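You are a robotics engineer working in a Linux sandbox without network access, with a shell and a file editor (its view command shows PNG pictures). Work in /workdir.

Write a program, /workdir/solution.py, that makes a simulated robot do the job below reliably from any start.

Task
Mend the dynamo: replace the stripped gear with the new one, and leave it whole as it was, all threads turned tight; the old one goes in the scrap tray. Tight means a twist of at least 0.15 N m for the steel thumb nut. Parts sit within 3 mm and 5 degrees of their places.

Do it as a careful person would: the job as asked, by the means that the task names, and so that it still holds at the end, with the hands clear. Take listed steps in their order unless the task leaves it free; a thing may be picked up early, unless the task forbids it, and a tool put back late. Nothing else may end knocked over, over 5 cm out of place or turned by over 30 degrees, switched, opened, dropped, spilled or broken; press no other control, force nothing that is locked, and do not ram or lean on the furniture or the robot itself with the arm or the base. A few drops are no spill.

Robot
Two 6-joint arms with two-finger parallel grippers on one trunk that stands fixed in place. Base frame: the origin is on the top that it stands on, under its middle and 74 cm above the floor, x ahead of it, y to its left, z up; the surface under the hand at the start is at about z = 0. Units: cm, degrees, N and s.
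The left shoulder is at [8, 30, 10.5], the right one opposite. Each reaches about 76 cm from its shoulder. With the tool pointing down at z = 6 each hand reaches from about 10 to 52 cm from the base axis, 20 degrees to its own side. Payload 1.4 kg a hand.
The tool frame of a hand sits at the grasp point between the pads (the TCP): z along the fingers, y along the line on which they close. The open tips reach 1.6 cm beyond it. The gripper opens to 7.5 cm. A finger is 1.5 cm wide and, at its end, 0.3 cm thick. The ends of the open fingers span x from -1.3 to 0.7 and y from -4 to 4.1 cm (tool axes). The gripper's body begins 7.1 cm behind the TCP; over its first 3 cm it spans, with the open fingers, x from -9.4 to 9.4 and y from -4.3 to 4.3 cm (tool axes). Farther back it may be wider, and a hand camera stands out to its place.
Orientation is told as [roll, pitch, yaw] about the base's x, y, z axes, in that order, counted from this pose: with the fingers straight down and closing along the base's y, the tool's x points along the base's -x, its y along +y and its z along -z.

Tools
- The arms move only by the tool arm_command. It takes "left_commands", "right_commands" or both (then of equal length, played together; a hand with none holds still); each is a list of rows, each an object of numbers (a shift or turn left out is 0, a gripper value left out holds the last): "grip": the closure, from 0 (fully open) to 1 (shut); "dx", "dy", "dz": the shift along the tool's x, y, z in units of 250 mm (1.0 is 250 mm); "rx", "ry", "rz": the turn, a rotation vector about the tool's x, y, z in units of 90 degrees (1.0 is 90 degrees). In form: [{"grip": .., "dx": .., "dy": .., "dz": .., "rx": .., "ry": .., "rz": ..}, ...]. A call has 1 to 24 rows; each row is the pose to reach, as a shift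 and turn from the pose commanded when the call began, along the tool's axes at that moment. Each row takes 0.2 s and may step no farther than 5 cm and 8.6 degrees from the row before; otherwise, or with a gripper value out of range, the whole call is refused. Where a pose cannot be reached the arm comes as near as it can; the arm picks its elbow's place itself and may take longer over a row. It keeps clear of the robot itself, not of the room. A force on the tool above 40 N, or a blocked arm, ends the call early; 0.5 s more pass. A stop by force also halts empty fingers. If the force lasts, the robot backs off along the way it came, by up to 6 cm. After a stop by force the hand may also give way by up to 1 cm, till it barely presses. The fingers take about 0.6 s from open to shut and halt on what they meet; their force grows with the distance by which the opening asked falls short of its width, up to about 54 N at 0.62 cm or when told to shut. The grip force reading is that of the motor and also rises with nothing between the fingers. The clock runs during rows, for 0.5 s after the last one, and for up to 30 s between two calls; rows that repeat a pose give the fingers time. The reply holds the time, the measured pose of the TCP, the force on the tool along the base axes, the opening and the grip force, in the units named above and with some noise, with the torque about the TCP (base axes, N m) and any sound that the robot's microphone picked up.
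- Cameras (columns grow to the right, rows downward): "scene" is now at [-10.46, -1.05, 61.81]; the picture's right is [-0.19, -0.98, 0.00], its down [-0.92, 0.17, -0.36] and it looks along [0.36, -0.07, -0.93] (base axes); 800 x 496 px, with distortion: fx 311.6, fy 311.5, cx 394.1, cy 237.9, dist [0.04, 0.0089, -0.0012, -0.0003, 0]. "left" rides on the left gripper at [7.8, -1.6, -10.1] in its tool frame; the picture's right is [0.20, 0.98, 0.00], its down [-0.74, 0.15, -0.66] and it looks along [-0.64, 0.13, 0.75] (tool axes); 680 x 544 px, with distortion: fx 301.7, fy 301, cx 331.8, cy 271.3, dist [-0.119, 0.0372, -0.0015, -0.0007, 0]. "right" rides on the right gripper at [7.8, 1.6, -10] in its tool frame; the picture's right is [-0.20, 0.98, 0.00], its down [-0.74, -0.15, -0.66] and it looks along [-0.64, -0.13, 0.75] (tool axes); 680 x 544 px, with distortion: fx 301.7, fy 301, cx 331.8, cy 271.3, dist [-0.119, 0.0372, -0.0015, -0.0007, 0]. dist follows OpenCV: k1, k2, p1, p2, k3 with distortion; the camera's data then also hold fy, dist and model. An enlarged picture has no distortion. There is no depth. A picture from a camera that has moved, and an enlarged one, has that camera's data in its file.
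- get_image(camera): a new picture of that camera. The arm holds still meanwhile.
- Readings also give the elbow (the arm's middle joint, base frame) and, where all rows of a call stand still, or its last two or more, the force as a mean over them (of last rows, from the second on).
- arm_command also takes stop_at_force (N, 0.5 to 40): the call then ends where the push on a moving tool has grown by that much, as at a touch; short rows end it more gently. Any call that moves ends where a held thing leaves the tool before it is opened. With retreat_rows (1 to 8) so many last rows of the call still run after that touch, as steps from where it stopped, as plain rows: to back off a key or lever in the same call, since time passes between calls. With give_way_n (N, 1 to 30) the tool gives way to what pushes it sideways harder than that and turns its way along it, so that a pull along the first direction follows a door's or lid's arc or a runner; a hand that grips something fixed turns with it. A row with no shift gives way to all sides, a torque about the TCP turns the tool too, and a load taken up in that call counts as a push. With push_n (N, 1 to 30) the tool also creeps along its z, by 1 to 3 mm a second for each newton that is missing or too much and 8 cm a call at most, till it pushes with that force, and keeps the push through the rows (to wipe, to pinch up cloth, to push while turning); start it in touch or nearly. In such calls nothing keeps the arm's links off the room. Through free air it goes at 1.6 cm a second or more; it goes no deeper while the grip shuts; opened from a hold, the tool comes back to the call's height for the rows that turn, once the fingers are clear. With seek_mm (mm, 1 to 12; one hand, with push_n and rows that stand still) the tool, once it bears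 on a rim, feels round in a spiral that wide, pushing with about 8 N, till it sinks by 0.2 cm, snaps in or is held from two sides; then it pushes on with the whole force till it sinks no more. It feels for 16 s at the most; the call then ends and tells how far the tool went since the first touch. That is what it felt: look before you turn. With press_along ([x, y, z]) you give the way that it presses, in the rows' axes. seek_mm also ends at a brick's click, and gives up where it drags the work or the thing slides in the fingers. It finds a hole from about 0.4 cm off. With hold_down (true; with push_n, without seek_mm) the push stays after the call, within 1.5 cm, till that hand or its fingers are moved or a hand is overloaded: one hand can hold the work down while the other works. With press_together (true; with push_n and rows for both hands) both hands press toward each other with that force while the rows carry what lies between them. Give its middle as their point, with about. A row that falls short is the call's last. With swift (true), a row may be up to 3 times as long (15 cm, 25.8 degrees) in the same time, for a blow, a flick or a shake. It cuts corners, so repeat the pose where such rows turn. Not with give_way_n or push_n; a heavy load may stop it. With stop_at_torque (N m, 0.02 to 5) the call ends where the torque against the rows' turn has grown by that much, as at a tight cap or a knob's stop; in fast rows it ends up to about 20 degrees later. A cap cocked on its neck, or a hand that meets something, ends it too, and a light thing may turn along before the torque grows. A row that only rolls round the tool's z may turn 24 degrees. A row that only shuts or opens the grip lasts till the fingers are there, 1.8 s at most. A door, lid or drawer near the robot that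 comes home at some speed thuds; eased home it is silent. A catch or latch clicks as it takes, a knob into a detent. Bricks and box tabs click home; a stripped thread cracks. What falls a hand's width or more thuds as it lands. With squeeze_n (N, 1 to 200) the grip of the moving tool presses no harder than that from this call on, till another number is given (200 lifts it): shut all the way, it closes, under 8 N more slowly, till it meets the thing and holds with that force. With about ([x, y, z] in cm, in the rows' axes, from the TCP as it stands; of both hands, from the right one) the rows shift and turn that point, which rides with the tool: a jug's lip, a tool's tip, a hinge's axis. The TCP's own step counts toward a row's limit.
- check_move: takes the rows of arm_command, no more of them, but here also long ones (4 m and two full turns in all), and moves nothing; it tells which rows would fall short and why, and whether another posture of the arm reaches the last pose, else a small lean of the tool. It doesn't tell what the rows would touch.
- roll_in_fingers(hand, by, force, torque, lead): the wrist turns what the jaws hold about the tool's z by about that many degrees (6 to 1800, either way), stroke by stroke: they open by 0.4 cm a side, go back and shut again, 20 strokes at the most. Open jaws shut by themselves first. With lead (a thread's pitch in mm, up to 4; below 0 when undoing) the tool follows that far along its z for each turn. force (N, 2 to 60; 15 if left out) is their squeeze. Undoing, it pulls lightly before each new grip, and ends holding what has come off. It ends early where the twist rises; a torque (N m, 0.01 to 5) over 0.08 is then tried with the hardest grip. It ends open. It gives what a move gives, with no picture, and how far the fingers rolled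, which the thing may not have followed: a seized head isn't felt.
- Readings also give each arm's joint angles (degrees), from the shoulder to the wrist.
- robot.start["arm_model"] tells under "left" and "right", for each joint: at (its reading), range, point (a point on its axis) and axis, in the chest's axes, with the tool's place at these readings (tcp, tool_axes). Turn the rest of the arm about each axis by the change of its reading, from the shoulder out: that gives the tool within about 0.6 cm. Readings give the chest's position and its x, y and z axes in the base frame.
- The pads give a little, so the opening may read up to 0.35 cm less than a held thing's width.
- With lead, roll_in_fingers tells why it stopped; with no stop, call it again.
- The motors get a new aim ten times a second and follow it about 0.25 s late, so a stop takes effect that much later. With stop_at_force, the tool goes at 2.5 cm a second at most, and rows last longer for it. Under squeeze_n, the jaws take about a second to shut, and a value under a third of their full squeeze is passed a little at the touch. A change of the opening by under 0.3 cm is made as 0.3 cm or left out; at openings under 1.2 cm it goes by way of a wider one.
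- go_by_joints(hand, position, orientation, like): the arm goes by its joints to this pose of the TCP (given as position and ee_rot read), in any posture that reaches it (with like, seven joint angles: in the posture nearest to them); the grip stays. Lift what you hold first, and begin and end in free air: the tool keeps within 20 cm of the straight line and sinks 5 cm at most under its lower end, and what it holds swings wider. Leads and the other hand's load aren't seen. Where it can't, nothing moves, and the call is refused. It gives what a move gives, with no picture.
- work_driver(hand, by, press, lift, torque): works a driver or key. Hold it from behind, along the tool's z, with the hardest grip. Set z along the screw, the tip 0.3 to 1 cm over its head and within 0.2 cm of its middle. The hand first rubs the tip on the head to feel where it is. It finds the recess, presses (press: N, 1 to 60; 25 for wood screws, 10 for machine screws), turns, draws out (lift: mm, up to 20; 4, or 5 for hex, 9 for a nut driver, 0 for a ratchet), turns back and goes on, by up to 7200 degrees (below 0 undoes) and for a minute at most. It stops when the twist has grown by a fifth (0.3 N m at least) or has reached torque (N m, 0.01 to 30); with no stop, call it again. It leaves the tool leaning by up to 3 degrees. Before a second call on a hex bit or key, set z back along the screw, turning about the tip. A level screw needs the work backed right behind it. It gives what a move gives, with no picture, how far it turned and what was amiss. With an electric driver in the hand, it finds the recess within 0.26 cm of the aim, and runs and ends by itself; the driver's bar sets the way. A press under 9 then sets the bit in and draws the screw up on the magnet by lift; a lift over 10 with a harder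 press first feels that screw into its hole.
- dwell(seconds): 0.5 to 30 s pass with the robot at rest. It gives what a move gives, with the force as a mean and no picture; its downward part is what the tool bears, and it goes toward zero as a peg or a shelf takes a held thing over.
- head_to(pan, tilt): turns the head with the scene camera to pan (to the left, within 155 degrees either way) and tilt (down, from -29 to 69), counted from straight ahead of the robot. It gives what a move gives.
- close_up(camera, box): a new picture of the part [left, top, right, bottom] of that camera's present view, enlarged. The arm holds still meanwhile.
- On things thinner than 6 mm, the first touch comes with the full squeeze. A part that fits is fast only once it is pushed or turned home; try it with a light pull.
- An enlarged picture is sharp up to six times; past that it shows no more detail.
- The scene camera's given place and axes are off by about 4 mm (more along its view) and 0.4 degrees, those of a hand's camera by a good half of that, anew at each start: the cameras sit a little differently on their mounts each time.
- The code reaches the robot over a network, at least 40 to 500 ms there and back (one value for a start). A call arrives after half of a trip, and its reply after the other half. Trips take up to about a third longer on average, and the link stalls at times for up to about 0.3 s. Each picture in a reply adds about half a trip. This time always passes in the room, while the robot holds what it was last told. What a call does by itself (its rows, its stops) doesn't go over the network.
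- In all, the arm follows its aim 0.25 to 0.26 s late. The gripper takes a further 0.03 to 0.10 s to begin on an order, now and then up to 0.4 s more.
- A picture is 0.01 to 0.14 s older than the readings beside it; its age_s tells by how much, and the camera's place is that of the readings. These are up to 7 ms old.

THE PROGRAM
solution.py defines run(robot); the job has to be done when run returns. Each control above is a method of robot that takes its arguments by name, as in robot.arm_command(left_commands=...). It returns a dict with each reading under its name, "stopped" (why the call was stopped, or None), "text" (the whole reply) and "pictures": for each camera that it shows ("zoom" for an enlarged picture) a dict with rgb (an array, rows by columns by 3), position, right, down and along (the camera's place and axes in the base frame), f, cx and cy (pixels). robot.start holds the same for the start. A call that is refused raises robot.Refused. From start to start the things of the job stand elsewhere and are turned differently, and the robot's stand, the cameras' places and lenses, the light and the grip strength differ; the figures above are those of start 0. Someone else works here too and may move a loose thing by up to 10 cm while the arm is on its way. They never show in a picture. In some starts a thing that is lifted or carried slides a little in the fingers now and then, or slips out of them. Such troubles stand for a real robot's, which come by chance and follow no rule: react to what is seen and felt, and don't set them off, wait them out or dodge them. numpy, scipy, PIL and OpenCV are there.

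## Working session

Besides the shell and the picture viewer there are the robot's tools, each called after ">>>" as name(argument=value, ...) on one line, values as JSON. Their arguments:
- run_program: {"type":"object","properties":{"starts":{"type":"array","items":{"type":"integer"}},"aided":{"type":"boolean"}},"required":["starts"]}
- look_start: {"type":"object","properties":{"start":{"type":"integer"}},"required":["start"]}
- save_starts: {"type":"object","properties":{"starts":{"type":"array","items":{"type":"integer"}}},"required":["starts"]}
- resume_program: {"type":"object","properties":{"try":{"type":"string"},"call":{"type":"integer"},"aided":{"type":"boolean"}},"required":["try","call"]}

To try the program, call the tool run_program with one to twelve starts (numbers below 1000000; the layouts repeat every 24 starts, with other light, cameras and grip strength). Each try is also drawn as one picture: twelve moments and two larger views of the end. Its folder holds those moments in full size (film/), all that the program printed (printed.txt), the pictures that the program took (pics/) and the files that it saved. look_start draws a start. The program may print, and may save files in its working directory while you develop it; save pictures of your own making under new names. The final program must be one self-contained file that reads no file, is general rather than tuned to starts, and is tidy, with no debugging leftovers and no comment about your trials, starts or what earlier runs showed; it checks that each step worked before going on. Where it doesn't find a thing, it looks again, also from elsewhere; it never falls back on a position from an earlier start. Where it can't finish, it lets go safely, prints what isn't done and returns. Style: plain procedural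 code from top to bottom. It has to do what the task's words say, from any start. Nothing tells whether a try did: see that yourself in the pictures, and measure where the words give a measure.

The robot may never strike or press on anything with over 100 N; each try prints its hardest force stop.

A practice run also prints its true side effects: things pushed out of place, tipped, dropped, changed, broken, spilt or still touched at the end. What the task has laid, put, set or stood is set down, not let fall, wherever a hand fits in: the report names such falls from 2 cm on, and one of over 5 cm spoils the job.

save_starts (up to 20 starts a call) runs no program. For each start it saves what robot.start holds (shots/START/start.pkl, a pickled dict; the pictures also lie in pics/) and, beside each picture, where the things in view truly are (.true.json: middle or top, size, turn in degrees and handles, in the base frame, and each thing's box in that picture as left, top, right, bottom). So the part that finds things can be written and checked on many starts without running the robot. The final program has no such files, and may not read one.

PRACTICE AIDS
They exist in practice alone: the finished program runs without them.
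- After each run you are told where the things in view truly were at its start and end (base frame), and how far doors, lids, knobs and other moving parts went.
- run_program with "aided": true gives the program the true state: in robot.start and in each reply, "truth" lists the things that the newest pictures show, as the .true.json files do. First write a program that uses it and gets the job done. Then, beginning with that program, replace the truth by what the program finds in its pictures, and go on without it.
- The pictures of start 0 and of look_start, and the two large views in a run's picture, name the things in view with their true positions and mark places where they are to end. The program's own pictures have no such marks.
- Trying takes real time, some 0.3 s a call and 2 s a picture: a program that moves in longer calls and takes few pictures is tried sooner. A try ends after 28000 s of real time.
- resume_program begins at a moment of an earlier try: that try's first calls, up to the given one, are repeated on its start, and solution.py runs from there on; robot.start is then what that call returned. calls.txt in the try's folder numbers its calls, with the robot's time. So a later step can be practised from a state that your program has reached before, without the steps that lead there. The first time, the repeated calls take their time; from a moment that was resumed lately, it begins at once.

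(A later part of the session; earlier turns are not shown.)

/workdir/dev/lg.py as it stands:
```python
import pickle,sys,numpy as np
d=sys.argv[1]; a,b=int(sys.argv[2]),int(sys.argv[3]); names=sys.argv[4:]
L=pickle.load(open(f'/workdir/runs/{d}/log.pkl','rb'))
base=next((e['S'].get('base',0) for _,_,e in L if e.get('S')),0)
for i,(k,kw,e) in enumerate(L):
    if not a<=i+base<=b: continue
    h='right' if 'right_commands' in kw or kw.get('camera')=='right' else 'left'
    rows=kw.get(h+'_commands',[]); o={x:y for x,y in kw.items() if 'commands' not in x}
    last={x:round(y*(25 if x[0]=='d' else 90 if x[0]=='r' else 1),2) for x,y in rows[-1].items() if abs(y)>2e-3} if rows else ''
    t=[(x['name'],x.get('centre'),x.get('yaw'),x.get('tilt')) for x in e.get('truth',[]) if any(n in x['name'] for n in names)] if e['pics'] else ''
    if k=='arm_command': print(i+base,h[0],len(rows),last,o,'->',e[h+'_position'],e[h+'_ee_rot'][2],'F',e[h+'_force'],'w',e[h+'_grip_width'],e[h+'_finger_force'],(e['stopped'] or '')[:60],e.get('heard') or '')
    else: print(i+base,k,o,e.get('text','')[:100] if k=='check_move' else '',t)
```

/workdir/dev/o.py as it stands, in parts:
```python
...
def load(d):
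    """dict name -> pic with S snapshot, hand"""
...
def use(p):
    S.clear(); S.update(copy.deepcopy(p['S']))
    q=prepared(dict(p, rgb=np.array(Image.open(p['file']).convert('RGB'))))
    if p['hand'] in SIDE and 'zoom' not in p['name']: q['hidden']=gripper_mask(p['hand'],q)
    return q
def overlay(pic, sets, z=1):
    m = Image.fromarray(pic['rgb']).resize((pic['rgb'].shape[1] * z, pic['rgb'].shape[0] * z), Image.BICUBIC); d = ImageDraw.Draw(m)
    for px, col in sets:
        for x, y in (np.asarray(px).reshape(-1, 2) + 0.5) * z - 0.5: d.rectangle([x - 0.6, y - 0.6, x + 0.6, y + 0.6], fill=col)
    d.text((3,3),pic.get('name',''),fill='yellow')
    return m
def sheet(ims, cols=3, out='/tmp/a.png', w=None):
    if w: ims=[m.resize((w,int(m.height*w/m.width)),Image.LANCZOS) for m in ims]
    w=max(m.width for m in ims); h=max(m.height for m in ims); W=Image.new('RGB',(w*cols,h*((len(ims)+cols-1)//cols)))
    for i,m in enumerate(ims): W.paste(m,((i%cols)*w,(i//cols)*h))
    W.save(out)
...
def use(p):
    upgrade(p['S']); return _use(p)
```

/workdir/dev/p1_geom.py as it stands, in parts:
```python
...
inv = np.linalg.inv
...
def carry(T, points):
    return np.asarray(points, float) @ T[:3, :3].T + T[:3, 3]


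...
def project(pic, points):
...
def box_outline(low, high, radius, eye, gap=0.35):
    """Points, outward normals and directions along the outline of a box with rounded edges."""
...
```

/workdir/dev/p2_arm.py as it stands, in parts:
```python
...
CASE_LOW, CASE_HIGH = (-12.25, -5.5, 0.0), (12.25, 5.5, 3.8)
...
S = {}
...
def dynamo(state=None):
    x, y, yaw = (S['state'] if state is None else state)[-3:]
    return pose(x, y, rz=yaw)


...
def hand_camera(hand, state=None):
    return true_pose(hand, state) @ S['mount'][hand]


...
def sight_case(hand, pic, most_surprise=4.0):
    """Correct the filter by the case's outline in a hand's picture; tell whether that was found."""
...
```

>>> run_program(starts=[5,15,24,25,26,27,28,30,31,32,33,34], aided=true)

```text
start 5: the program ran to its end; ended at 1120 s after 563 calls; force stops 0; side effects: none; picture: runs/027_start5/film.png
truly, at the start (base frame, cm): dynamo case middle [18.4, 9.3, 3.6], turned -77.0 degrees; large gear middle [17.7, 12.7, 5.7], turned -77.0 degrees; new gear middle [21.0, 31.0, 1.3], turned 90.0 degrees; cover bar middle [18.4, 9.3, 6.2], turned -77.0 degrees; steel thumb nut middle [16.2, 19.1, 7.2], turned -77.0 degrees; steel thumb nut middle [20.7, -0.4, 7.2], turned -77.0 degrees; hand knob middle [17.7, 12.7, 7.8], turned -77.0 degrees; stripped gear middle [18.9, 7.9, 4.9], turned -68.0 degrees; scrap tray inside top [16.9, -11.8, 0.4], turned -3.0 degrees; spares tray middle [21.0, 31.0, 0.6], turned -90.0 degrees; dynamo leaflet middle [40.1, -1.9, 13.3], turned -89.0 degrees; tape measure middle [65.0, -43.0, 3.3], turned -70.0 degrees; scrap tray middle [16.9, -11.8, 1.2], turned -3.0 degrees; offcut bin middle [62.0, -58.0, 6.3], turned -90.0 degrees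; orange t-shirt middle [28.9, 64.7, 3.1], its own corners (two of the hem, then the upper outer ends) [[32.1, 65.8, 0.9], [29.5, 66.5, 0.1], [23.1, 73.3, 0.1], [31.6, 54.7, 0.2]], the middle of its top edge [24.5, 63.0, 0.2], 21% lying open; magnifying glass middle [63.0, 66.0, 0.9], turned -65.0 degrees
truly, at the end (base frame, cm): dynamo case middle [18.1, 9.3, 3.6], turned -77.0 degrees; large gear middle [17.3, 12.7, 5.7], turned -76.0 degrees; new gear middle [18.4, 7.8, 4.9], turned -31.0 degrees; cover bar middle [18.0, 9.3, 6.2], turned -77.0 degrees; steel thumb nut middle [15.8, 19.0, 7.2], turned -23.0 degrees; steel thumb nut middle [20.4, -0.5, 7.2], turned 84.0 degrees; hand knob middle [17.3, 12.7, 7.8], turned -77.0 degrees; stripped gear middle [16.5, -12.1, 1.3], turned -131.0 degrees; scrap tray inside top [16.9, -11.8, 0.4], turned -3.0 degrees; spares tray middle [21.0, 31.0, 0.6], turned -90.0 degrees; scrap tray middle [16.9, -11.8, 1.2], turned -3.0 degrees; dynamo leaflet middle [40.1, -1.9, 13.3], turned -89.0 degrees; orange t-shirt middle [28.9, 64.7, 3.1], its own corners (two of the hem, then the upper outer ends) [[32.1, 65.8, 0.9], [29.5, 66.5, 0.1], [23.1, 73.3, 0.1], [31.6, 54.7, 0.2]], the middle of its top edge [24.5, 63.0, 0.2], 21% lying open
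ALL DONE

start 15: the program ran to its end; ended at 446 s after 254 calls; force stops 0; side effects: none; picture: runs/027_start15/film.png
truly, at the start (base frame, cm): dynamo case middle [14.6, 8.0, 3.6], turned -93.0 degrees; large gear middle [14.8, 11.5, 5.7], turned -93.0 degrees; new gear middle [21.0, 36.0, 1.3], turned 90.0 degrees; cover bar middle [14.6, 8.0, 6.2], turned -93.0 degrees; steel thumb nut middle [15.2, 17.9, 7.2], turned -93.0 degrees; steel thumb nut middle [14.1, -2.0, 7.2], turned -93.0 degrees; hand knob middle [14.8, 11.5, 7.8], turned -93.0 degrees; stripped gear middle [14.7, 6.4, 4.9], turned -84.0 degrees; scrap tray inside top [21.0, -12.5, 0.4], turned -90.0 degrees; spares tray middle [21.0, 36.0, 0.6], turned -90.0 degrees; dynamo leaflet middle [40.1, 7.4, 13.3], turned -95.0 degrees; tape measure middle [65.0, -38.0, 3.3], turned -70.0 degrees; scrap tray middle [21.0, -12.5, 1.2], turned -90.0 degrees; offcut bin middle [62.0, -53.0, 6.3], turned -90.0 degrees; orange t-shirt middle [28.9, 69.7, 3.1], its own corners (two of the hem, then the upper outer ends) [[32.1, 70.8, 0.9], [29.5, 71.5, 0.1], [23.1, 78.3, 0.1], [31.6, 59.7, 0.2]], the middle of its top edge [24.5, 68.0, 0.2], 21% lying open
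truly, at the end (base frame, cm): dynamo case middle [14.6, 8.1, 3.6], turned -93.0 degrees; large gear middle [14.7, 11.6, 5.7], turned -93.0 degrees; small gear middle [14.3, 3.5, 4.9], turned -93.0 degrees; new gear middle [21.0, 36.0, 1.3], turned 90.0 degrees; cover bar middle [19.9, 32.4, 1.5], turned -60.0 degrees; steel thumb nut middle [17.9, 17.0, 4.5], turned -55.0 degrees; steel thumb nut middle [17.5, -1.0, 4.5], turned -41.0 degrees; hand knob middle [19.5, 46.6, 1.1], turned 2.0 degrees; stripped gear middle [14.6, 6.6, 4.9], turned -84.0 degrees; scrap tray inside top [21.0, -12.5, 0.4], turned -90.0 degrees; spares tray middle [21.0, 36.0, 0.6], turned -90.0 degrees; scrap tray middle [21.0, -12.5, 1.2], turned -90.0 degrees; orange t-shirt middle [28.9, 69.7, 3.1], its own corners (two of the hem, then the upper outer ends) [[32.1, 70.8, 0.9], [29.5, 71.5, 0.1], [23.1, 78.3, 0.1], [31.6, 59.7, 0.2]], the middle of its top edge [24.5, 68.0, 0.2], 21% lying open; dynamo leaflet middle [40.1, 7.4, 13.3], turned -95.0 degrees
the bar has slipped out of the left hand
the bar has slipped out of the left hand
FAILED 4 taking the cover bar off the bar is not to be found

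start 24: the program ran to its end; ended at 871 s after 550 calls; force stops 0; side effects: none; picture: runs/027_start24/film.png
truly, at the start (base frame, cm): dynamo case middle [19.1, 4.2, 3.6], turned -77.0 degrees; large gear middle [18.4, 7.7, 5.7], turned -77.0 degrees; new gear middle [21.0, 31.0, 1.3], turned 90.0 degrees; cover bar middle [19.1, 4.2, 6.2], turned -77.0 degrees; steel thumb nut middle [16.9, 14.0, 7.2], turned -77.0 degrees; steel thumb nut middle [21.3, -5.5, 7.2], turned -77.0 degrees; hand knob middle [18.4, 7.7, 7.8], turned -77.0 degrees; stripped gear middle [19.6, 2.8, 4.9], turned -68.0 degrees; scrap tray inside top [21.4, -21.1, 0.4], turned -90.0 degrees; spares tray middle [21.0, 31.0, 0.6], turned -90.0 degrees; scrap tray middle [21.4, -21.1, 1.2], turned -90.0 degrees; dynamo leaflet middle [39.5, 0.1, 13.3], turned -91.0 degrees; tape measure middle [65.0, -43.0, 3.3], turned -70.0 degrees; offcut bin middle [62.0, -58.0, 6.3], turned -90.0 degrees; orange t-shirt middle [28.9, 64.7, 3.1], its own corners (two of the hem, then the upper outer ends) [[32.1, 65.8, 0.9], [29.5, 66.5, 0.1], [23.1, 73.3, 0.1], [31.6, 54.7, 0.2]], the middle of its top edge [24.5, 63.0, 0.2], 21% lying open; magnifying glass middle [63.0, 66.0, 0.9], turned -65.0 degrees
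truly, at the end (base frame, cm): dynamo case middle [18.9, 4.3, 3.6], turned -78.0 degrees; large gear middle [18.2, 7.7, 5.7], turned -78.0 degrees; new gear middle [19.3, 2.8, 4.9], turned -34.0 degrees; cover bar middle [19.0, 4.3, 6.2], turned -78.0 degrees; steel thumb nut middle [16.8, 14.1, 7.2], turned -59.0 degrees; steel thumb nut middle [21.1, -5.5, 7.2], turned 109.0 degrees; hand knob middle [18.2, 7.7, 7.8], turned -78.0 degrees; stripped gear middle [21.2, -21.7, 1.3], turned 153.0 degrees; scrap tray inside top [21.4, -21.1, 0.4], turned -90.0 degrees; spares tray middle [21.0, 31.0, 0.6], turned -90.0 degrees; scrap tray middle [21.4, -21.1, 1.2], turned -90.0 degrees; dynamo leaflet middle [39.5, 0.1, 13.3], turned -91.0 degrees; orange t-shirt middle [28.9, 64.7, 3.1], its own corners (two of the hem, then the upper outer ends) [[32.1, 65.8, 0.9], [29.5, 66.5, 0.1], [23.1, 73.3, 0.1], [31.6, 54.7, 0.2]], the middle of its top edge [24.5, 63.0, 0.2], 21% lying open
the bar has slipped out of the left hand
ALL DONE

start 25: the program ran to its end; ended at 858 s after 557 calls; force stops 0; side effects: none; picture: runs/027_start25/film.png
truly, at the start (base frame, cm): dynamo case middle [20.4, 4.7, 3.6], turned -101.0 degrees; large gear middle [21.1, 8.1, 5.7], turned -101.0 degrees; new gear middle [21.0, 31.0, 1.3], turned 90.0 degrees; cover bar middle [20.4, 4.7, 6.2], turned -101.0 degrees; steel thumb nut middle [22.2, 14.5, 7.2], turned -101.0 degrees; steel thumb nut middle [18.6, -5.2, 7.2], turned -101.0 degrees; hand knob middle [21.1, 8.1, 7.8], turned -101.0 degrees; stripped gear middle [20.3, 3.1, 4.9], turned -92.0 degrees; scrap tray inside top [21.9, -17.4, 0.4], turned -88.0 degrees; spares tray middle [21.0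, 31.0, 0.6], turned -90.0 degrees; scrap tray middle [21.9, -17.4, 1.2], turned -88.0 degrees; orange t-shirt middle [28.9, 64.7, 3.1], its own corners (two of the hem, then the upper outer ends) [[32.1, 65.8, 0.9], [29.5, 66.5, 0.1], [23.1, 73.3, 0.1], [31.6, 54.7, 0.2]], the middle of its top edge [24.5, 63.0, 0.2], 21% lying open; dynamo leaflet middle [39.6, 11.8, 13.3], turned -89.0 degrees; tape measure middle [65.0, -43.0, 3.3], turned -70.0 degrees; magnifying glass middle [63.0, 66.0, 0.9], turned -65.0 degrees; offcut bin middle [62.0, -58.0, 6.3], turned -90.0 degrees
truly, at the end (base frame, cm): dynamo case middle [20.4, 4.8, 3.6], turned -100.0 degrees; large gear middle [21.0, 8.3, 5.7], turned -100.0 degrees; new gear middle [20.1, 3.3, 4.9], turned -55.0 degrees; cover bar middle [20.3, 4.8, 6.2], turned -100.0 degrees; steel thumb nut middle [22.1, 14.7, 7.2], turned -110.0 degrees; steel thumb nut middle [18.6, -5.0, 7.2], turned 120.0 degrees; hand knob middle [21.0, 8.3, 7.8], turned -100.0 degrees; stripped gear middle [21.9, -18.1, 1.3], turned -152.0 degrees; scrap tray inside top [21.9, -17.4, 0.4], turned -88.0 degrees; spares tray middle [21.0, 31.0, 0.6], turned -90.0 degrees; scrap tray middle [21.9, -17.4, 1.2], turned -88.0 degrees; dynamo leaflet middle [39.6, 11.8, 13.3], turned -89.0 degrees; orange t-shirt middle [28.9, 64.7, 3.1], its own corners (two of the hem, then the upper outer ends) [[32.1, 65.8, 0.9], [29.5, 66.5, 0.1], [23.1, 73.3, 0.1], [31.6, 54.7, 0.2]], the middle of its top edge [24.5, 63.0, 0.2], 21% lying open
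ALL DONE

start 26: the program ran to its end; ended at 994 s after 531 calls; force stops 0; side effects: none; picture: runs/027_start26/film.png
truly, at the start (base frame, cm): dynamo case middle [17.8, 4.3, 3.6], turned -81.0 degrees; large gear middle [17.3, 7.8, 5.7], turned -81.0 degrees; new gear middle [21.0, 31.0, 1.3], turned 90.0 degrees; cover bar middle [17.8, 4.3, 6.2], turned -81.0 degrees; steel thumb nut middle [16.2, 14.2, 7.2], turned -81.0 degrees; steel thumb nut middle [19.4, -5.5, 7.2], turned -81.0 degrees; hand knob middle [17.3, 7.8, 7.8], turned -81.0 degrees; stripped gear middle [18.2, 2.8, 4.9], turned -72.0 degrees; scrap tray inside top [21.5, -19.1, 0.4], turned -87.0 degrees; spares tray middle [21.0, 31.0, 0.6], turned -90.0 degrees; scrap tray middle [21.5, -19.1, 1.2], turned -87.0 degrees; dynamo leaflet middle [40.0, 0.8, 13.3], turned -87.0 degrees; tape measure middle [65.0, -43.0, 3.3], turned -70.0 degrees; offcut bin middle [62.0, -58.0, 6.3], turned -90.0 degrees; orange t-shirt middle [28.9, 64.7, 3.1], its own corners (two of the hem, then the upper outer ends) [[32.1, 65.8, 0.9], [29.5, 66.5, 0.1], [23.1, 73.3, 0.1], [31.6, 54.7, 0.2]], the middle of its top edge [24.5, 63.0, 0.2], 21% lying open; magnifying glass middle [63.0, 66.0, 0.9], turned -65.0 degrees
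truly, at the end (base frame, cm): dynamo case middle [17.8, 4.4, 3.6], turned -81.0 degrees; large gear middle [17.3, 7.9, 5.7], turned -81.0 degrees; new gear middle [18.1, 2.9, 4.9], turned -36.0 degrees; cover bar middle [17.9, 4.4, 6.2], turned -81.0 degrees; steel thumb nut middle [16.2, 14.3, 7.2], turned -45.0 degrees; steel thumb nut middle [19.4, -5.4, 7.2], turned 106.0 degrees; hand knob middle [17.3, 7.9, 7.8], turned -81.0 degrees; stripped gear middle [21.3, -19.9, 1.3], turned -157.0 degrees; scrap tray inside top [21.5, -19.1, 0.4], turned -87.0 degrees; spares tray middle [21.0, 31.0, 0.6], turned -90.0 degrees; scrap tray middle [21.5, -19.1, 1.2], turned -87.0 degrees; dynamo leaflet middle [40.0, 0.8, 13.3], turned -87.0 degrees; orange t-shirt middle [28.9, 64.7, 3.1], its own corners (two of the hem, then the upper outer ends) [[32.1, 65.8, 0.9], [29.5, 66.5, 0.1], [23.1, 73.3, 0.1], [31.6, 54.7, 0.2]], the middle of its top edge [24.5, 63.0, 0.2], 21% lying open
ALL DONE

start 27: the program ran to its end; ended at 61 s after 38 calls; force stops 0; side effects: none; picture: runs/027_start27/film.png
truly, at the start (base frame, cm): dynamo case middle [17.7, 8.6, 3.6], turned -104.0 degrees; large gear middle [18.5, 12.0, 5.7], turned -104.0 degrees; new gear middle [21.0, 31.0, 1.3], turned 90.0 degrees; cover bar middle [17.7, 8.6, 6.2], turned -104.0 degrees; steel thumb nut middle [20.0, 18.4, 7.2], turned -104.0 degrees; steel thumb nut middle [15.3, -1.1, 7.2], turned -104.0 degrees; hand knob middle [18.5, 12.0, 7.8], turned -104.0 degrees; stripped gear middle [17.4, 7.1, 4.9], turned -95.0 degrees; scrap tray inside top [22.5, -14.9, 0.4], turned -89.0 degrees; spares tray middle [21.0, 31.0, 0.6], turned -90.0 degrees; scrap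 tray middle [22.5, -14.9, 1.2], turned -89.0 degrees; dynamo leaflet middle [40.5, 1.8, 13.3], turned -93.0 degrees; tape measure middle [65.0, -43.0, 3.3], turned -70.0 degrees; offcut bin middle [62.0, -58.0, 6.3], turned -90.0 degrees; orange t-shirt middle [28.9, 64.7, 3.1], its own corners (two of the hem, then the upper outer ends) [[32.1, 65.8, 0.9], [29.5, 66.5, 0.1], [23.1, 73.3, 0.1], [31.6, 54.7, 0.2]], the middle of its top edge [24.5, 63.0, 0.2], 21% lying open; magnifying glass middle [63.0, 66.0, 0.9], turned -65.0 degrees
truly, at the end (base frame, cm): dynamo case middle [17.7, 8.6, 3.6], turned -104.0 degrees; large gear middle [18.5, 12.0, 5.7], turned -102.0 degrees; new gear middle [21.0, 31.0, 1.3], turned 90.0 degrees; cover bar middle [17.7, 8.6, 6.2], turned -104.0 degrees; steel thumb nut middle [20.0, 18.4, 7.2], turned -104.0 degrees; steel thumb nut middle [15.3, -1.1, 7.2], turned -104.0 degrees; hand knob middle [18.5, 12.0, 7.8], turned -102.0 degrees; stripped gear middle [17.4, 7.1, 4.9], turned -95.0 degrees; scrap tray inside top [22.5, -14.9, 0.4], turned -89.0 degrees; dynamo leaflet middle [40.5, 1.8, 13.3], turned -93.0 degrees; spares tray middle [21.0, 31.0, 0.6], turned -90.0 degrees; scrap tray middle [22.5, -14.9, 1.2], turned -89.0 degrees; tape measure middle [65.0, -43.0, 3.3], turned -70.0 degrees; offcut bin middle [62.0, -58.0, 6.3], turned -90.0 degrees
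FAILED 1 taking the knob off the knob does not come off

start 28: the program ran to its end; ended at 712 s after 491 calls; force stops 0; side effects: dynamo nut0 is still touched; picture: runs/027_start28/film.png
truly, at the start (base frame, cm): dynamo case middle [18.5, 7.4, 3.6], turned -67.0 degrees; large gear middle [17.2, 10.6, 5.7], turned -67.0 degrees; new gear middle [21.0, 31.0, 1.3], turned 90.0 degrees; cover bar middle [18.5, 7.4, 6.2], turned -67.0 degrees; steel thumb nut middle [14.6, 16.6, 7.2], turned -67.0 degrees; steel thumb nut middle [22.4, -1.8, 7.2], turned -67.0 degrees; hand knob middle [17.2, 10.6, 7.8], turned -67.0 degrees; stripped gear middle [19.2, 6.0, 4.9], turned -58.0 degrees; scrap tray inside top [22.0, -17.1, 0.4], turned -95.0 degrees; spares tray middle [21.0, 31.0, 0.6], turned -90.0 degrees; dynamo leaflet middle [40.4, 9.6, 13.3], turned -91.0 degrees; scrap tray middle [22.0, -17.1, 1.2], turned -95.0 degrees; tape measure middle [65.0, -43.0, 3.3], turned -70.0 degrees; orange t-shirt middle [28.9, 64.7, 3.1], its own corners (two of the hem, then the upper outer ends) [[32.1, 65.8, 0.9], [29.5, 66.5, 0.1], [23.1, 73.3, 0.1], [31.6, 54.7, 0.2]], the middle of its top edge [24.5, 63.0, 0.2], 21% lying open; offcut bin middle [62.0, -58.0, 6.3], turned -90.0 degrees
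truly, at the end (base frame, cm): dynamo case middle [18.3, 7.7, 3.6], turned -67.0 degrees; large gear middle [16.9, 10.9, 5.7], turned -70.0 degrees; small gear middle [20.1, 3.4, 4.9], turned -67.0 degrees; new gear middle [18.9, 6.2, 4.9], turned -20.0 degrees; cover bar middle [18.3, 7.7, 6.2], turned -67.0 degrees; steel thumb nut middle [14.5, 16.9, 8.3], turned 176.0 degrees; steel thumb nut middle [24.9, 0.6, 4.5], turned -24.0 degrees; hand knob middle [19.8, 52.0, 1.1], turned -2.0 degrees; stripped gear middle [21.8, -17.7, 1.3], turned -154.0 degrees; scrap tray inside top [22.0, -17.1, 0.4], turned -95.0 degrees; scrap tray middle [22.0, -17.1, 1.2], turned -95.0 degrees; spares tray middle [21.0, 31.0, 0.6], turned -90.0 degrees; dynamo leaflet middle [40.4, 9.6, 13.3], turned -91.0 degrees
the nut has slipped out of the left hand
FAILED 8 screwing the left nut tight a nut does not take on its thread

start 30: the program ran to its end; ended at 915 s after 552 calls; force stops 0; side effects: none; picture: runs/027_start30/film.png
truly, at the start (base frame, cm): dynamo case middle [21.3, 10.0, 3.6], turned -83.0 degrees; large gear middle [20.9, 13.4, 5.7], turned -83.0 degrees; new gear middle [21.0, 31.0, 1.3], turned 90.0 degrees; cover bar middle [21.3, 10.0, 6.2], turned -83.0 degrees; steel thumb nut middle [20.1, 19.9, 7.2], turned -83.0 degrees; steel thumb nut middle [22.5, 0.0, 7.2], turned -83.0 degrees; hand knob middle [20.9, 13.4, 7.8], turned -83.0 degrees; stripped gear middle [21.6, 8.5, 4.9], turned -74.0 degrees; scrap tray inside top [20.8, -11.8, 0.4], turned 162.0 degrees; spares tray middle [21.0, 31.0, 0.6], turned -90.0 degrees; scrap tray middle [20.8, -11.8, 1.2], turned 162.0 degrees; dynamo leaflet middle [40.1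, 0.8, 13.3], turned -90.0 degrees; tape measure middle [65.0, -43.0, 3.3], turned -70.0 degrees; offcut bin middle [62.0, -58.0, 6.3], turned -90.0 degrees; orange t-shirt middle [28.9, 64.7, 3.1], its own corners (two of the hem, then the upper outer ends) [[32.1, 65.8, 0.9], [29.5, 66.5, 0.1], [23.1, 73.3, 0.1], [31.6, 54.7, 0.2]], the middle of its top edge [24.5, 63.0, 0.2], 21% lying open; magnifying glass middle [63.0, 66.0, 0.9], turned -65.0 degrees
truly, at the end (base frame, cm): dynamo case middle [20.8, 10.3, 3.6], turned -80.0 degrees; large gear middle [20.2, 13.8, 5.7], turned -79.0 degrees; new gear middle [21.1, 8.8, 4.9], turned -34.0 degrees; cover bar middle [20.8, 10.4, 6.2], turned -80.0 degrees; steel thumb nut middle [19.0, 20.2, 7.2], turned -37.0 degrees; steel thumb nut middle [22.5, 0.5, 7.2], turned 71.0 degrees; hand knob middle [20.2, 13.8, 7.8], turned -80.0 degrees; stripped gear middle [20.1, -12.5, 1.3], turned -141.0 degrees; scrap tray inside top [20.8, -11.8, 0.4], turned 162.0 degrees; spares tray middle [21.0, 31.0, 0.6], turned -90.0 degrees; scrap tray middle [20.8, -11.8, 1.2], turned 162.0 degrees; dynamo leaflet middle [40.1, 0.8, 13.3], turned -90.0 degrees; orange t-shirt middle [28.9, 64.7, 3.1], its own corners (two of the hem, then the upper outer ends) [[32.1, 65.8, 0.9], [29.5, 66.5, 0.1], [23.1, 73.3, 0.1], [31.6, 54.7, 0.2]], the middle of its top edge [24.5, 63.0, 0.2], 21% lying open
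ALL DONE

start 31: the program ran to its end; ended at 936 s after 545 calls; force stops 0; side effects: none; picture: runs/027_start31/film.png
truly, at the start (base frame, cm): dynamo case middle [18.4, 7.0, 3.6], turned -83.0 degrees; large gear middle [18.0, 10.5, 5.7], turned -83.0 degrees; new gear middle [21.0, 31.0, 1.3], turned 90.0 degrees; cover bar middle [18.4, 7.0, 6.2], turned -83.0 degrees; steel thumb nut middle [17.2, 17.0, 7.2], turned -83.0 degrees; steel thumb nut middle [19.7, -2.9, 7.2], turned -83.0 degrees; hand knob middle [18.0, 10.5, 7.8], turned -83.0 degrees; stripped gear middle [18.8, 5.6, 4.9], turned -74.0 degrees; scrap tray inside top [21.2, -20.2, 0.4], turned -92.0 degrees; spares tray middle [21.0, 31.0, 0.6], turned -90.0 degrees; scrap tray middle [21.2, -20.2, 1.2], turned -92.0 degrees; orange t-shirt middle [28.9, 64.7, 3.1], its own corners (two of the hem, then the upper outer ends) [[32.1, 65.8, 0.9], [29.5, 66.5, 0.1], [23.1, 73.3, 0.1], [31.6, 54.7, 0.2]], the middle of its top edge [24.5, 63.0, 0.2], 21% lying open; tape measure middle [65.0, -43.0, 3.3], turned -70.0 degrees; dynamo leaflet middle [39.9, 6.9, 13.3], turned -87.0 degrees; magnifying glass middle [63.0, 66.0, 0.9], turned -65.0 degrees; offcut bin middle [62.0, -58.0, 6.3], turned -90.0 degrees
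truly, at the end (base frame, cm): dynamo case middle [18.5, 7.2, 3.6], turned -84.0 degrees; large gear middle [18.2, 10.7, 5.7], turned -84.0 degrees; new gear middle [18.7, 5.7, 4.9], turned -40.0 degrees; cover bar middle [18.5, 7.2, 6.2], turned -85.0 degrees; steel thumb nut middle [17.6, 17.1, 7.2], turned -31.0 degrees; steel thumb nut middle [19.5, -2.8, 7.2], turned 85.0 degrees; hand knob middle [18.2, 10.7, 7.8], turned -85.0 degrees; stripped gear middle [20.7, -20.7, 1.3], turned 155.0 degrees; scrap tray inside top [21.2, -20.2, 0.4], turned -92.0 degrees; spares tray middle [21.0, 31.0, 0.6], turned -90.0 degrees; scrap tray middle [21.2, -20.2, 1.2], turned -92.0 degrees; dynamo leaflet middle [39.9, 6.9, 13.3], turned -87.0 degrees; orange t-shirt middle [28.9, 64.7, 3.1], its own corners (two of the hem, then the upper outer ends) [[32.1, 65.8, 0.9], [29.5, 66.5, 0.1], [23.1, 73.3, 0.1], [31.6, 54.7, 0.2]], the middle of its top edge [24.5, 63.0, 0.2], 21% lying open
ALL DONE

start 32: the program ran to its end; ended at 881 s after 593 calls; force stops 0; side effects: none; picture: runs/027_start32/film.png
truly, at the start (base frame, cm): dynamo case middle [16.3, 10.3, 3.6], turned -98.0 degrees; large gear middle [16.8, 13.8, 5.7], turned -98.0 degrees; new gear middle [21.0, 31.0, 1.3], turned 90.0 degrees; cover bar middle [16.3, 10.3, 6.2], turned -98.0 degrees; steel thumb nut middle [17.7, 20.2, 7.2], turned -98.0 degrees; steel thumb nut middle [14.9, 0.4, 7.2], turned -98.0 degrees; hand knob middle [16.8, 13.8, 7.8], turned -98.0 degrees; stripped gear middle [16.2, 8.8, 4.9], turned -89.0 degrees; scrap tray inside top [21.0, -17.5, 0.4], turned -90.0 degrees; spares tray middle [21.0, 31.0, 0.6], turned -90.0 degrees; scrap tray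 middle [21.0, -17.5, 1.2], turned -90.0 degrees; orange t-shirt middle [28.9, 64.7, 3.1], its own corners (two of the hem, then the upper outer ends) [[32.1, 65.8, 0.9], [29.5, 66.5, 0.1], [23.1, 73.3, 0.1], [31.6, 54.7, 0.2]], the middle of its top edge [24.5, 63.0, 0.2], 21% lying open; tape measure middle [65.0, -43.0, 3.3], turned -70.0 degrees; dynamo leaflet middle [39.7, 2.7, 13.3], turned -85.0 degrees; magnifying glass middle [63.0, 66.0, 0.9], turned -65.0 degrees; offcut bin middle [62.0, -58.0, 6.3], turned -90.0 degrees
truly, at the end (base frame, cm): dynamo case middle [15.3, 10.7, 3.6], turned -95.0 degrees; large gear middle [15.6, 14.2, 5.7], turned -96.0 degrees; new gear middle [15.2, 9.2, 4.9], turned -51.0 degrees; cover bar middle [15.3, 10.8, 6.2], turned -95.0 degrees; steel thumb nut middle [16.2, 20.7, 7.2], turned -17.0 degrees; steel thumb nut middle [14.4, 0.8, 7.2], turned 103.0 degrees; hand knob middle [15.6, 14.2, 7.8], turned -96.0 degrees; stripped gear middle [20.7, -18.2, 1.3], turned -152.0 degrees; scrap tray inside top [21.0, -17.5, 0.4], turned -90.0 degrees; spares tray middle [21.0, 31.0, 0.6], turned -90.0 degrees; scrap tray middle [21.0, -17.5, 1.2], turned -90.0 degrees; dynamo leaflet middle [39.7, 2.7, 13.3], turned -85.0 degrees; orange t-shirt middle [28.9, 64.7, 3.1], its own corners (two of the hem, then the upper outer ends) [[32.1, 65.8, 0.9], [29.5, 66.5, 0.1], [23.1, 73.3, 0.1], [31.6, 54.7, 0.2]], the middle of its top edge [24.5, 63.0, 0.2], 21% lying open
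ALL DONE

start 33: the program ran to its end; ended at 882 s after 538 calls; force stops 0; side effects: none; picture: runs/027_start33/film.png
truly, at the start (base frame, cm): dynamo case middle [19.2, 5.2, 3.6], turned -110.0 degrees; large gear middle [20.4, 8.5, 5.7], turned -110.0 degrees; new gear middle [21.0, 31.0, 1.3], turned 90.0 degrees; cover bar middle [19.2, 5.2, 6.2], turned -110.0 degrees; steel thumb nut middle [22.6, 14.6, 7.2], turned -110.0 degrees; steel thumb nut middle [15.8, -4.2, 7.2], turned -110.0 degrees; hand knob middle [20.4, 8.5, 7.8], turned -110.0 degrees; stripped gear middle [18.8, 3.8, 4.9], turned -101.0 degrees; scrap tray inside top [21.9, -22.3, 0.4], turned -85.0 degrees; spares tray middle [21.0, 31.0, 0.6], turned -90.0 degrees; scrap tray middle [21.9, -22.3, 1.2], turned -85.0 degrees; dynamo leaflet middle [40.0, 7.0, 13.3], turned -90.0 degrees; tape measure middle [65.0, -43.0, 3.3], turned -70.0 degrees; orange t-shirt middle [28.9, 64.7, 3.1], its own corners (two of the hem, then the upper outer ends) [[32.1, 65.8, 0.9], [29.5, 66.5, 0.1], [23.1, 73.3, 0.1], [31.6, 54.7, 0.2]], the middle of its top edge [24.5, 63.0, 0.2], 21% lying open; offcut bin middle [62.0, -58.0, 6.3], turned -90.0 degrees
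truly, at the end (base frame, cm): dynamo case middle [19.2, 5.3, 3.6], turned -111.0 degrees; large gear middle [20.5, 8.6, 5.7], turned -110.0 degrees; new gear middle [18.7, 3.9, 4.9], turned -67.0 degrees; cover bar middle [19.2, 5.3, 6.2], turned -111.0 degrees; steel thumb nut middle [22.7, 14.7, 7.2], turned -114.0 degrees; steel thumb nut middle [15.7, -4.1, 7.2], turned 112.0 degrees; hand knob middle [20.5, 8.6, 7.8], turned -111.0 degrees; stripped gear middle [21.4, -22.3, 1.3], turned 148.0 degrees; scrap tray inside top [21.9, -22.3, 0.4], turned -85.0 degrees; spares tray middle [21.0, 31.0, 0.6], turned -90.0 degrees; scrap tray middle [21.9, -22.3, 1.2], turned -85.0 degrees; dynamo leaflet middle [40.0, 7.0, 13.3], turned -90.0 degrees; orange t-shirt middle [28.9, 64.7, 3.1], its own corners (two of the hem, then the upper outer ends) [[32.1, 65.8, 0.9], [29.5, 66.5, 0.1], [23.1, 73.3, 0.1], [31.6, 54.7, 0.2]], the middle of its top edge [24.5, 63.0, 0.2], 21% lying open
ALL DONE

start 34: the program ran to its end; ended at 865 s after 574 calls; force stops 0; side effects: none; picture: runs/027_start34/film.png
truly, at the start (base frame, cm): dynamo case middle [15.4, 5.3, 3.6], turned -72.0 degrees; large gear middle [14.3, 8.6, 5.7], turned -72.0 degrees; new gear middle [21.0, 31.0, 1.3], turned 90.0 degrees; cover bar middle [15.4, 5.3, 6.2], turned -72.0 degrees; steel thumb nut middle [12.2, 14.8, 7.2], turned -72.0 degrees; steel thumb nut middle [18.5, -4.2, 7.2], turned -72.0 degrees; hand knob middle [14.3, 8.6, 7.8], turned -72.0 degrees; stripped gear middle [16.0, 3.9, 4.9], turned -63.0 degrees; scrap tray inside top [22.8, -20.7, 0.4], turned -91.0 degrees; spares tray middle [21.0, 31.0, 0.6], turned -90.0 degrees; scrap tray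 middle [22.8, -20.7, 1.2], turned -91.0 degrees; dynamo leaflet middle [39.8, -1.9, 13.3], turned -90.0 degrees; tape measure middle [65.0, -43.0, 3.3], turned -70.0 degrees; offcut bin middle [62.0, -58.0, 6.3], turned -90.0 degrees; orange t-shirt middle [28.9, 64.7, 3.1], its own corners (two of the hem, then the upper outer ends) [[32.1, 65.8, 0.9], [29.5, 66.5, 0.1], [23.1, 73.3, 0.1], [31.6, 54.7, 0.2]], the middle of its top edge [24.5, 63.0, 0.2], 21% lying open; magnifying glass middle [63.0, 66.0, 0.9], turned -65.0 degrees
truly, at the end (base frame, cm): dynamo case middle [15.3, 5.5, 3.6], turned -73.0 degrees; large gear middle [14.3, 8.8, 5.7], turned -73.0 degrees; new gear middle [15.8, 4.0, 4.9], turned -46.0 degrees; cover bar middle [15.4, 5.5, 6.2], turned -73.0 degrees; steel thumb nut middle [12.4, 15.0, 7.2], turned -5.0 degrees; steel thumb nut middle [18.3, -4.1, 7.2], turned 111.0 degrees; hand knob middle [14.3, 8.8, 7.8], turned -73.0 degrees; stripped gear middle [22.6, -21.5, 1.3], turned -162.0 degrees; scrap tray inside top [22.8, -20.7, 0.4], turned -91.0 degrees; spares tray middle [21.0, 31.0, 0.6], turned -90.0 degrees; scrap tray middle [22.8, -20.7, 1.2], turned -91.0 degrees; dynamo leaflet middle [39.8, -1.9, 13.3], turned -90.0 degrees; orange t-shirt middle [28.9, 64.7, 3.1], its own corners (two of the hem, then the upper outer ends) [[32.1, 65.8, 0.9], [29.5, 66.5, 0.1], [23.1, 73.3, 0.1], [31.6, 54.7, 0.2]], the middle of its top edge [24.5, 63.0, 0.2], 21% lying open
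ALL DONE
```

```bash
cd /workdir/runs; grep -n "ODD" 027_*/trace.txt | grep -v "heard: pop\|heard: snap" | cut -c1-330; echo; echo --27; awk '/===== 1/,/Traceback/' 027_start27/trace.txt | cut -c1-170; cd ../dev; python3 lg.py 027_start27 20 38 knob | cut -c1-220
```

```text
027_start15/trace.txt:93:[215 402s w569] ODD left [21.  36.7 11.2] stopped in row 7 (left hand): the held thing left the tool; the commanded pose is now the measured one [] w 0.0 F [-0.3, -0.9, -1.1]
027_start15/trace.txt:100:[231 418s w585] ODD left [20.2 33.  11. ] stopped in row 3 (left hand): the held thing left the tool; the commanded pose is now the measured one [] w 0.0 F [0.9, -0.1, 0.9]
027_start24/trace.txt:127:[275 456s w620] ODD left [23.  41.2 11.1] stopped in row 9 (left hand): the held thing left the tool; the commanded pose is now the measured one [] w 0.0 F [-1.5, -1.4, -0.1]
027_start28/trace.txt:150:[340 524s w705] ODD left [18.2 17.1 10.6] stopped in row 1 (left hand): the held thing left the tool; the commanded pose is now the measured one [] w 0.0 F [1.8, -1.0, 1.5]

--27
[11 19s w26] ===== 1 taking the knob off
[13 22s w30] bare knob 0.987 [17.5 45.2  0.   0.   0.   0. ]
[18 32s w40] case left 41 surprise 2.5 [-0.13 -0.14 -0.15  0.41 -0.45  0.25]
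[18 32s w40] case left 0 surprise 2.5 [-0.79 -0.21 -0.17 -0.74  2.59 -2.05]
[18 32s w40] case left 0 surprise 1.3 [-0.76 -0.19 -0.17 -0.68  2.54 -2.12]
[18 32s w40] RESPOT [ 16.435   4.869 -98.732]
[18 32s w40]   settle [-2.19 -0.13  2.03 -0.76 -0.41 -3.48]
[21 35s w44]   settle [ 0.16 -0.1   2.16  0.    0.11 -0.3 ]
[23 38s w48]   settle [-0.1   0.07 -0.08 -0.28 -0.19 -0.56]
[24 41s w51]   grip knob 0.0 11.5
[27 44s w55]   settle [ 0.06 -0.23  2.2   0.09  0.38  0.14]
[29 46s w58]   settle [-0.04  0.12  0.04 -0.11 -0.51 -0.03]
[31 51s w62]   grip knob 0.0 9.6
[34 54s w66]   settle [ 0.1  -0.08  2.03  0.06  0.14  0.21]
[36 56s w69]   settle [-0.09  0.11  0.11 -0.05 -0.09  0.02]
[38 61s w72]   grip knob 0.0 12.8
[38 61s w72] Traceback (most recent call last):
20 l 1 {'dx': -2.21, 'dy': -0.05, 'rx': -0.81, 'ry': -0.6, 'rz': -3.52} {} -> [16.84, 7.26, 10.91] -100.7 F [1.6, -3.1, 1.2] w 6.19 0.1  
21 get_image {'camera': 'left'}  [('hand knob', [18.5, 12.0, 7.8], -104.0, 0)]
22 l 5 {'dx': 0.13, 'dy': -0.2, 'dz': 2.16, 'rz': -0.29} {'stop_at_force': 15} -> [16.78, 7.54, 8.7] -100.5 F [-0.5, 1.1, 0.7] w 6.19 0.0  
23 get_image {'camera': 'left'}  [('hand knob', [18.5, 12.0, 7.8], -104.0, 0)]
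24 l 3 {'grip': 1.0} {'squeeze_n': 40} -> [16.82, 7.51, 8.68] -100.5 F [0.4, 0.6, -0.1] w 0.0 11.5  
25 l 1 {'grip': 0.17} {'squeeze_n': 200} -> [16.82, 7.51, 8.68] -100.5 F [0.8, 0.3, 0.4] w 6.21 0.1  
26 l 1 {'dy': 0.12, 'dz': -2.25, 'rx': -0.19, 'ry': -0.38, 'rz': -0.51} {} -> [16.97, 7.46, 10.93] -100.1 F [-0.6, 4.9, -2.6] w 6.21 0.1  
27 get_image {'camera': 'left'}  [('hand knob', [18.5, 12.0, 7.8], -102.0, 0)]
28 l 5 {'dy': -0.34, 'dz': 2.19, 'ry': 0.36} {'stop_at_force': 15} -> [16.61, 7.51, 8.83] -100.2 F [1.0, -0.7, 1.3] w 6.21 0.0  
29 get_image {'camera': 'left'}  [('hand knob', [18.5, 12.0, 7.8], -102.0, 0)]
30 l 2 {'dy': 0.12, 'ry': -0.5} {} -> [16.75, 7.48, 8.74] -100.0 F [-0.9, 1.0, -1.4] w 6.21 0.0  
31 l 3 {'grip': 1.0} {'squeeze_n': 40} -> [16.73, 7.43, 8.74] -100.2 F [0.0, 0.8, 0.1] w 0.0 9.6  
32 l 1 {'grip': 0.17} {'squeeze_n': 200} -> [16.73, 7.44, 8.74] -100.1 F [-0.2, 0.7, 0.1] w 6.19 0.0  
33 l 1 {'dy': 0.11, 'dz': -2.2} {} -> [16.82, 7.44, 10.79] -100.1 F [0.2, 1.0, -1.5] w 6.19 0.1  
34 get_image {'camera': 'left'}  [('hand knob', [18.5, 12.0, 7.8], -102.0, 0)]
35 l 5 {'dx': 0.07, 'dy': -0.18, 'dz': 2.03, 'rz': 0.22} {'stop_at_force': 15} -> [16.68, 7.59, 8.92] -100.1 F [0.1, 0.2, 1.7] w 6.19 0.0  
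36 get_image {'camera': 'left'}  [('hand knob', [18.5, 12.0, 7.8], -102.0, 0)]
37 l 2 {'dx': -0.09, 'dy': 0.11, 'dz': 0.12} {} -> [16.73, 7.51, 8.81] -100.1 F [-0.4, 0.9, 1.7] w 6.19 0.0  
38 l 3 {'grip': 1.0} {'squeeze_n': 40} -> [16.75, 7.45, 8.78] -100.3 F [0.3, 0.4, -0.9] w 0.0 12.8  
```

```bash
cd /workdir/dev; head -8 ../runs/027_start27/trace.txt | cut -c1-200; cat > t31.py <<'E'
exec(open('o.py').read())
import sys
P=load(sys.argv[1]); calls=[int(a) for a in sys.argv[2:]]
ims=[]
for n,p in P.items():
    if p['call'] not in calls: continue
    pic=use(p); h=p['hand']
    if h=='scene' or 'zoom' in n: ims.append(overlay(pic,[])); continue
    T0=inv(hand_camera(h))@dynamo()
    a=project(pic,carry(T0,box_outline(CASE_LOW,CASE_HIGH,0.25,inv(T0)[:3,3])[0]))
    ok=sight_case(h,pic); T1=inv(hand_camera(h))@dynamo()
    print(n,p['call'],ok,S['state'][-3:],[ (t['centre'],t['yaw']) for t in p['truth'] or [] if t['name']=='dynamo case'])
    ims.append(overlay(pic,[(a,'yellow'),(project(pic,carry(T1,box_outline(CASE_LOW,CASE_HIGH,0.25,inv(T1)[:3,3])[0])),'lime')]))
sheet(ims,3,w=560)
E
python3 t31.py 027_start27 5 7 9 18 21 23
```

```text
[0 0s w0] ===== 0 finding the dynamo and the new gear
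[0 0s w0] SCENE [  18.244    8.527 -103.611]
[0 0s w0] tray 0.8 [ 23.4 -15.3]
[5 9s w13] case left 137 surprise 3.8 [ 0.26  2.56  1.93  2.18 -1.55  0.85]
[7 11s w16] case left 70 surprise 6.0 [-0.85 -0.53 -0.25 -0.9   1.71 -0.63]
[11 19s w26] case left 0 surprise 0.0 [0. 0. 0. 0. 0. 0.]
[11 19s w26] spot new gear 0.95 0.68 [22.46 31.46  0.3   0.    0.    0.  ] [22.67 31.61  0.3  -0.03 -0.09  3.1 ]
[11 19s w26] ===== 1 taking the knob off
case left 137 surprise 3.8 [ 0.26  2.56  1.93  2.18 -1.55  0.85]
006_left 5 True [  17.106    6.955 -103.389] [([17.7, 8.6, 3.6], -104.0)]
case left 70 surprise 6.0 [-0.85 -0.53 -0.25 -0.9   1.71 -0.63]
008_left 7 False [  17.106    6.955 -103.389] [([17.7, 8.6, 3.6], -104.0)]
011_left 9 True [  16.737    7.292 -102.192] [([17.7, 8.6, 3.6], -104.0)]
case left 41 surprise 2.5 [-0.13 -0.14 -0.15  0.41 -0.45  0.25]
023_left 18 False [  16.737    7.292 -102.192] [([17.7, 8.6, 3.6], -104.0)]
026_left 21 True [ 16.472   5.269 -99.264] [([17.7, 8.6, 3.6], -104.0)]
029_left 23 True [ 16.509   5.315 -99.239] [([17.7, 8.6, 3.6], -104.0)]
```

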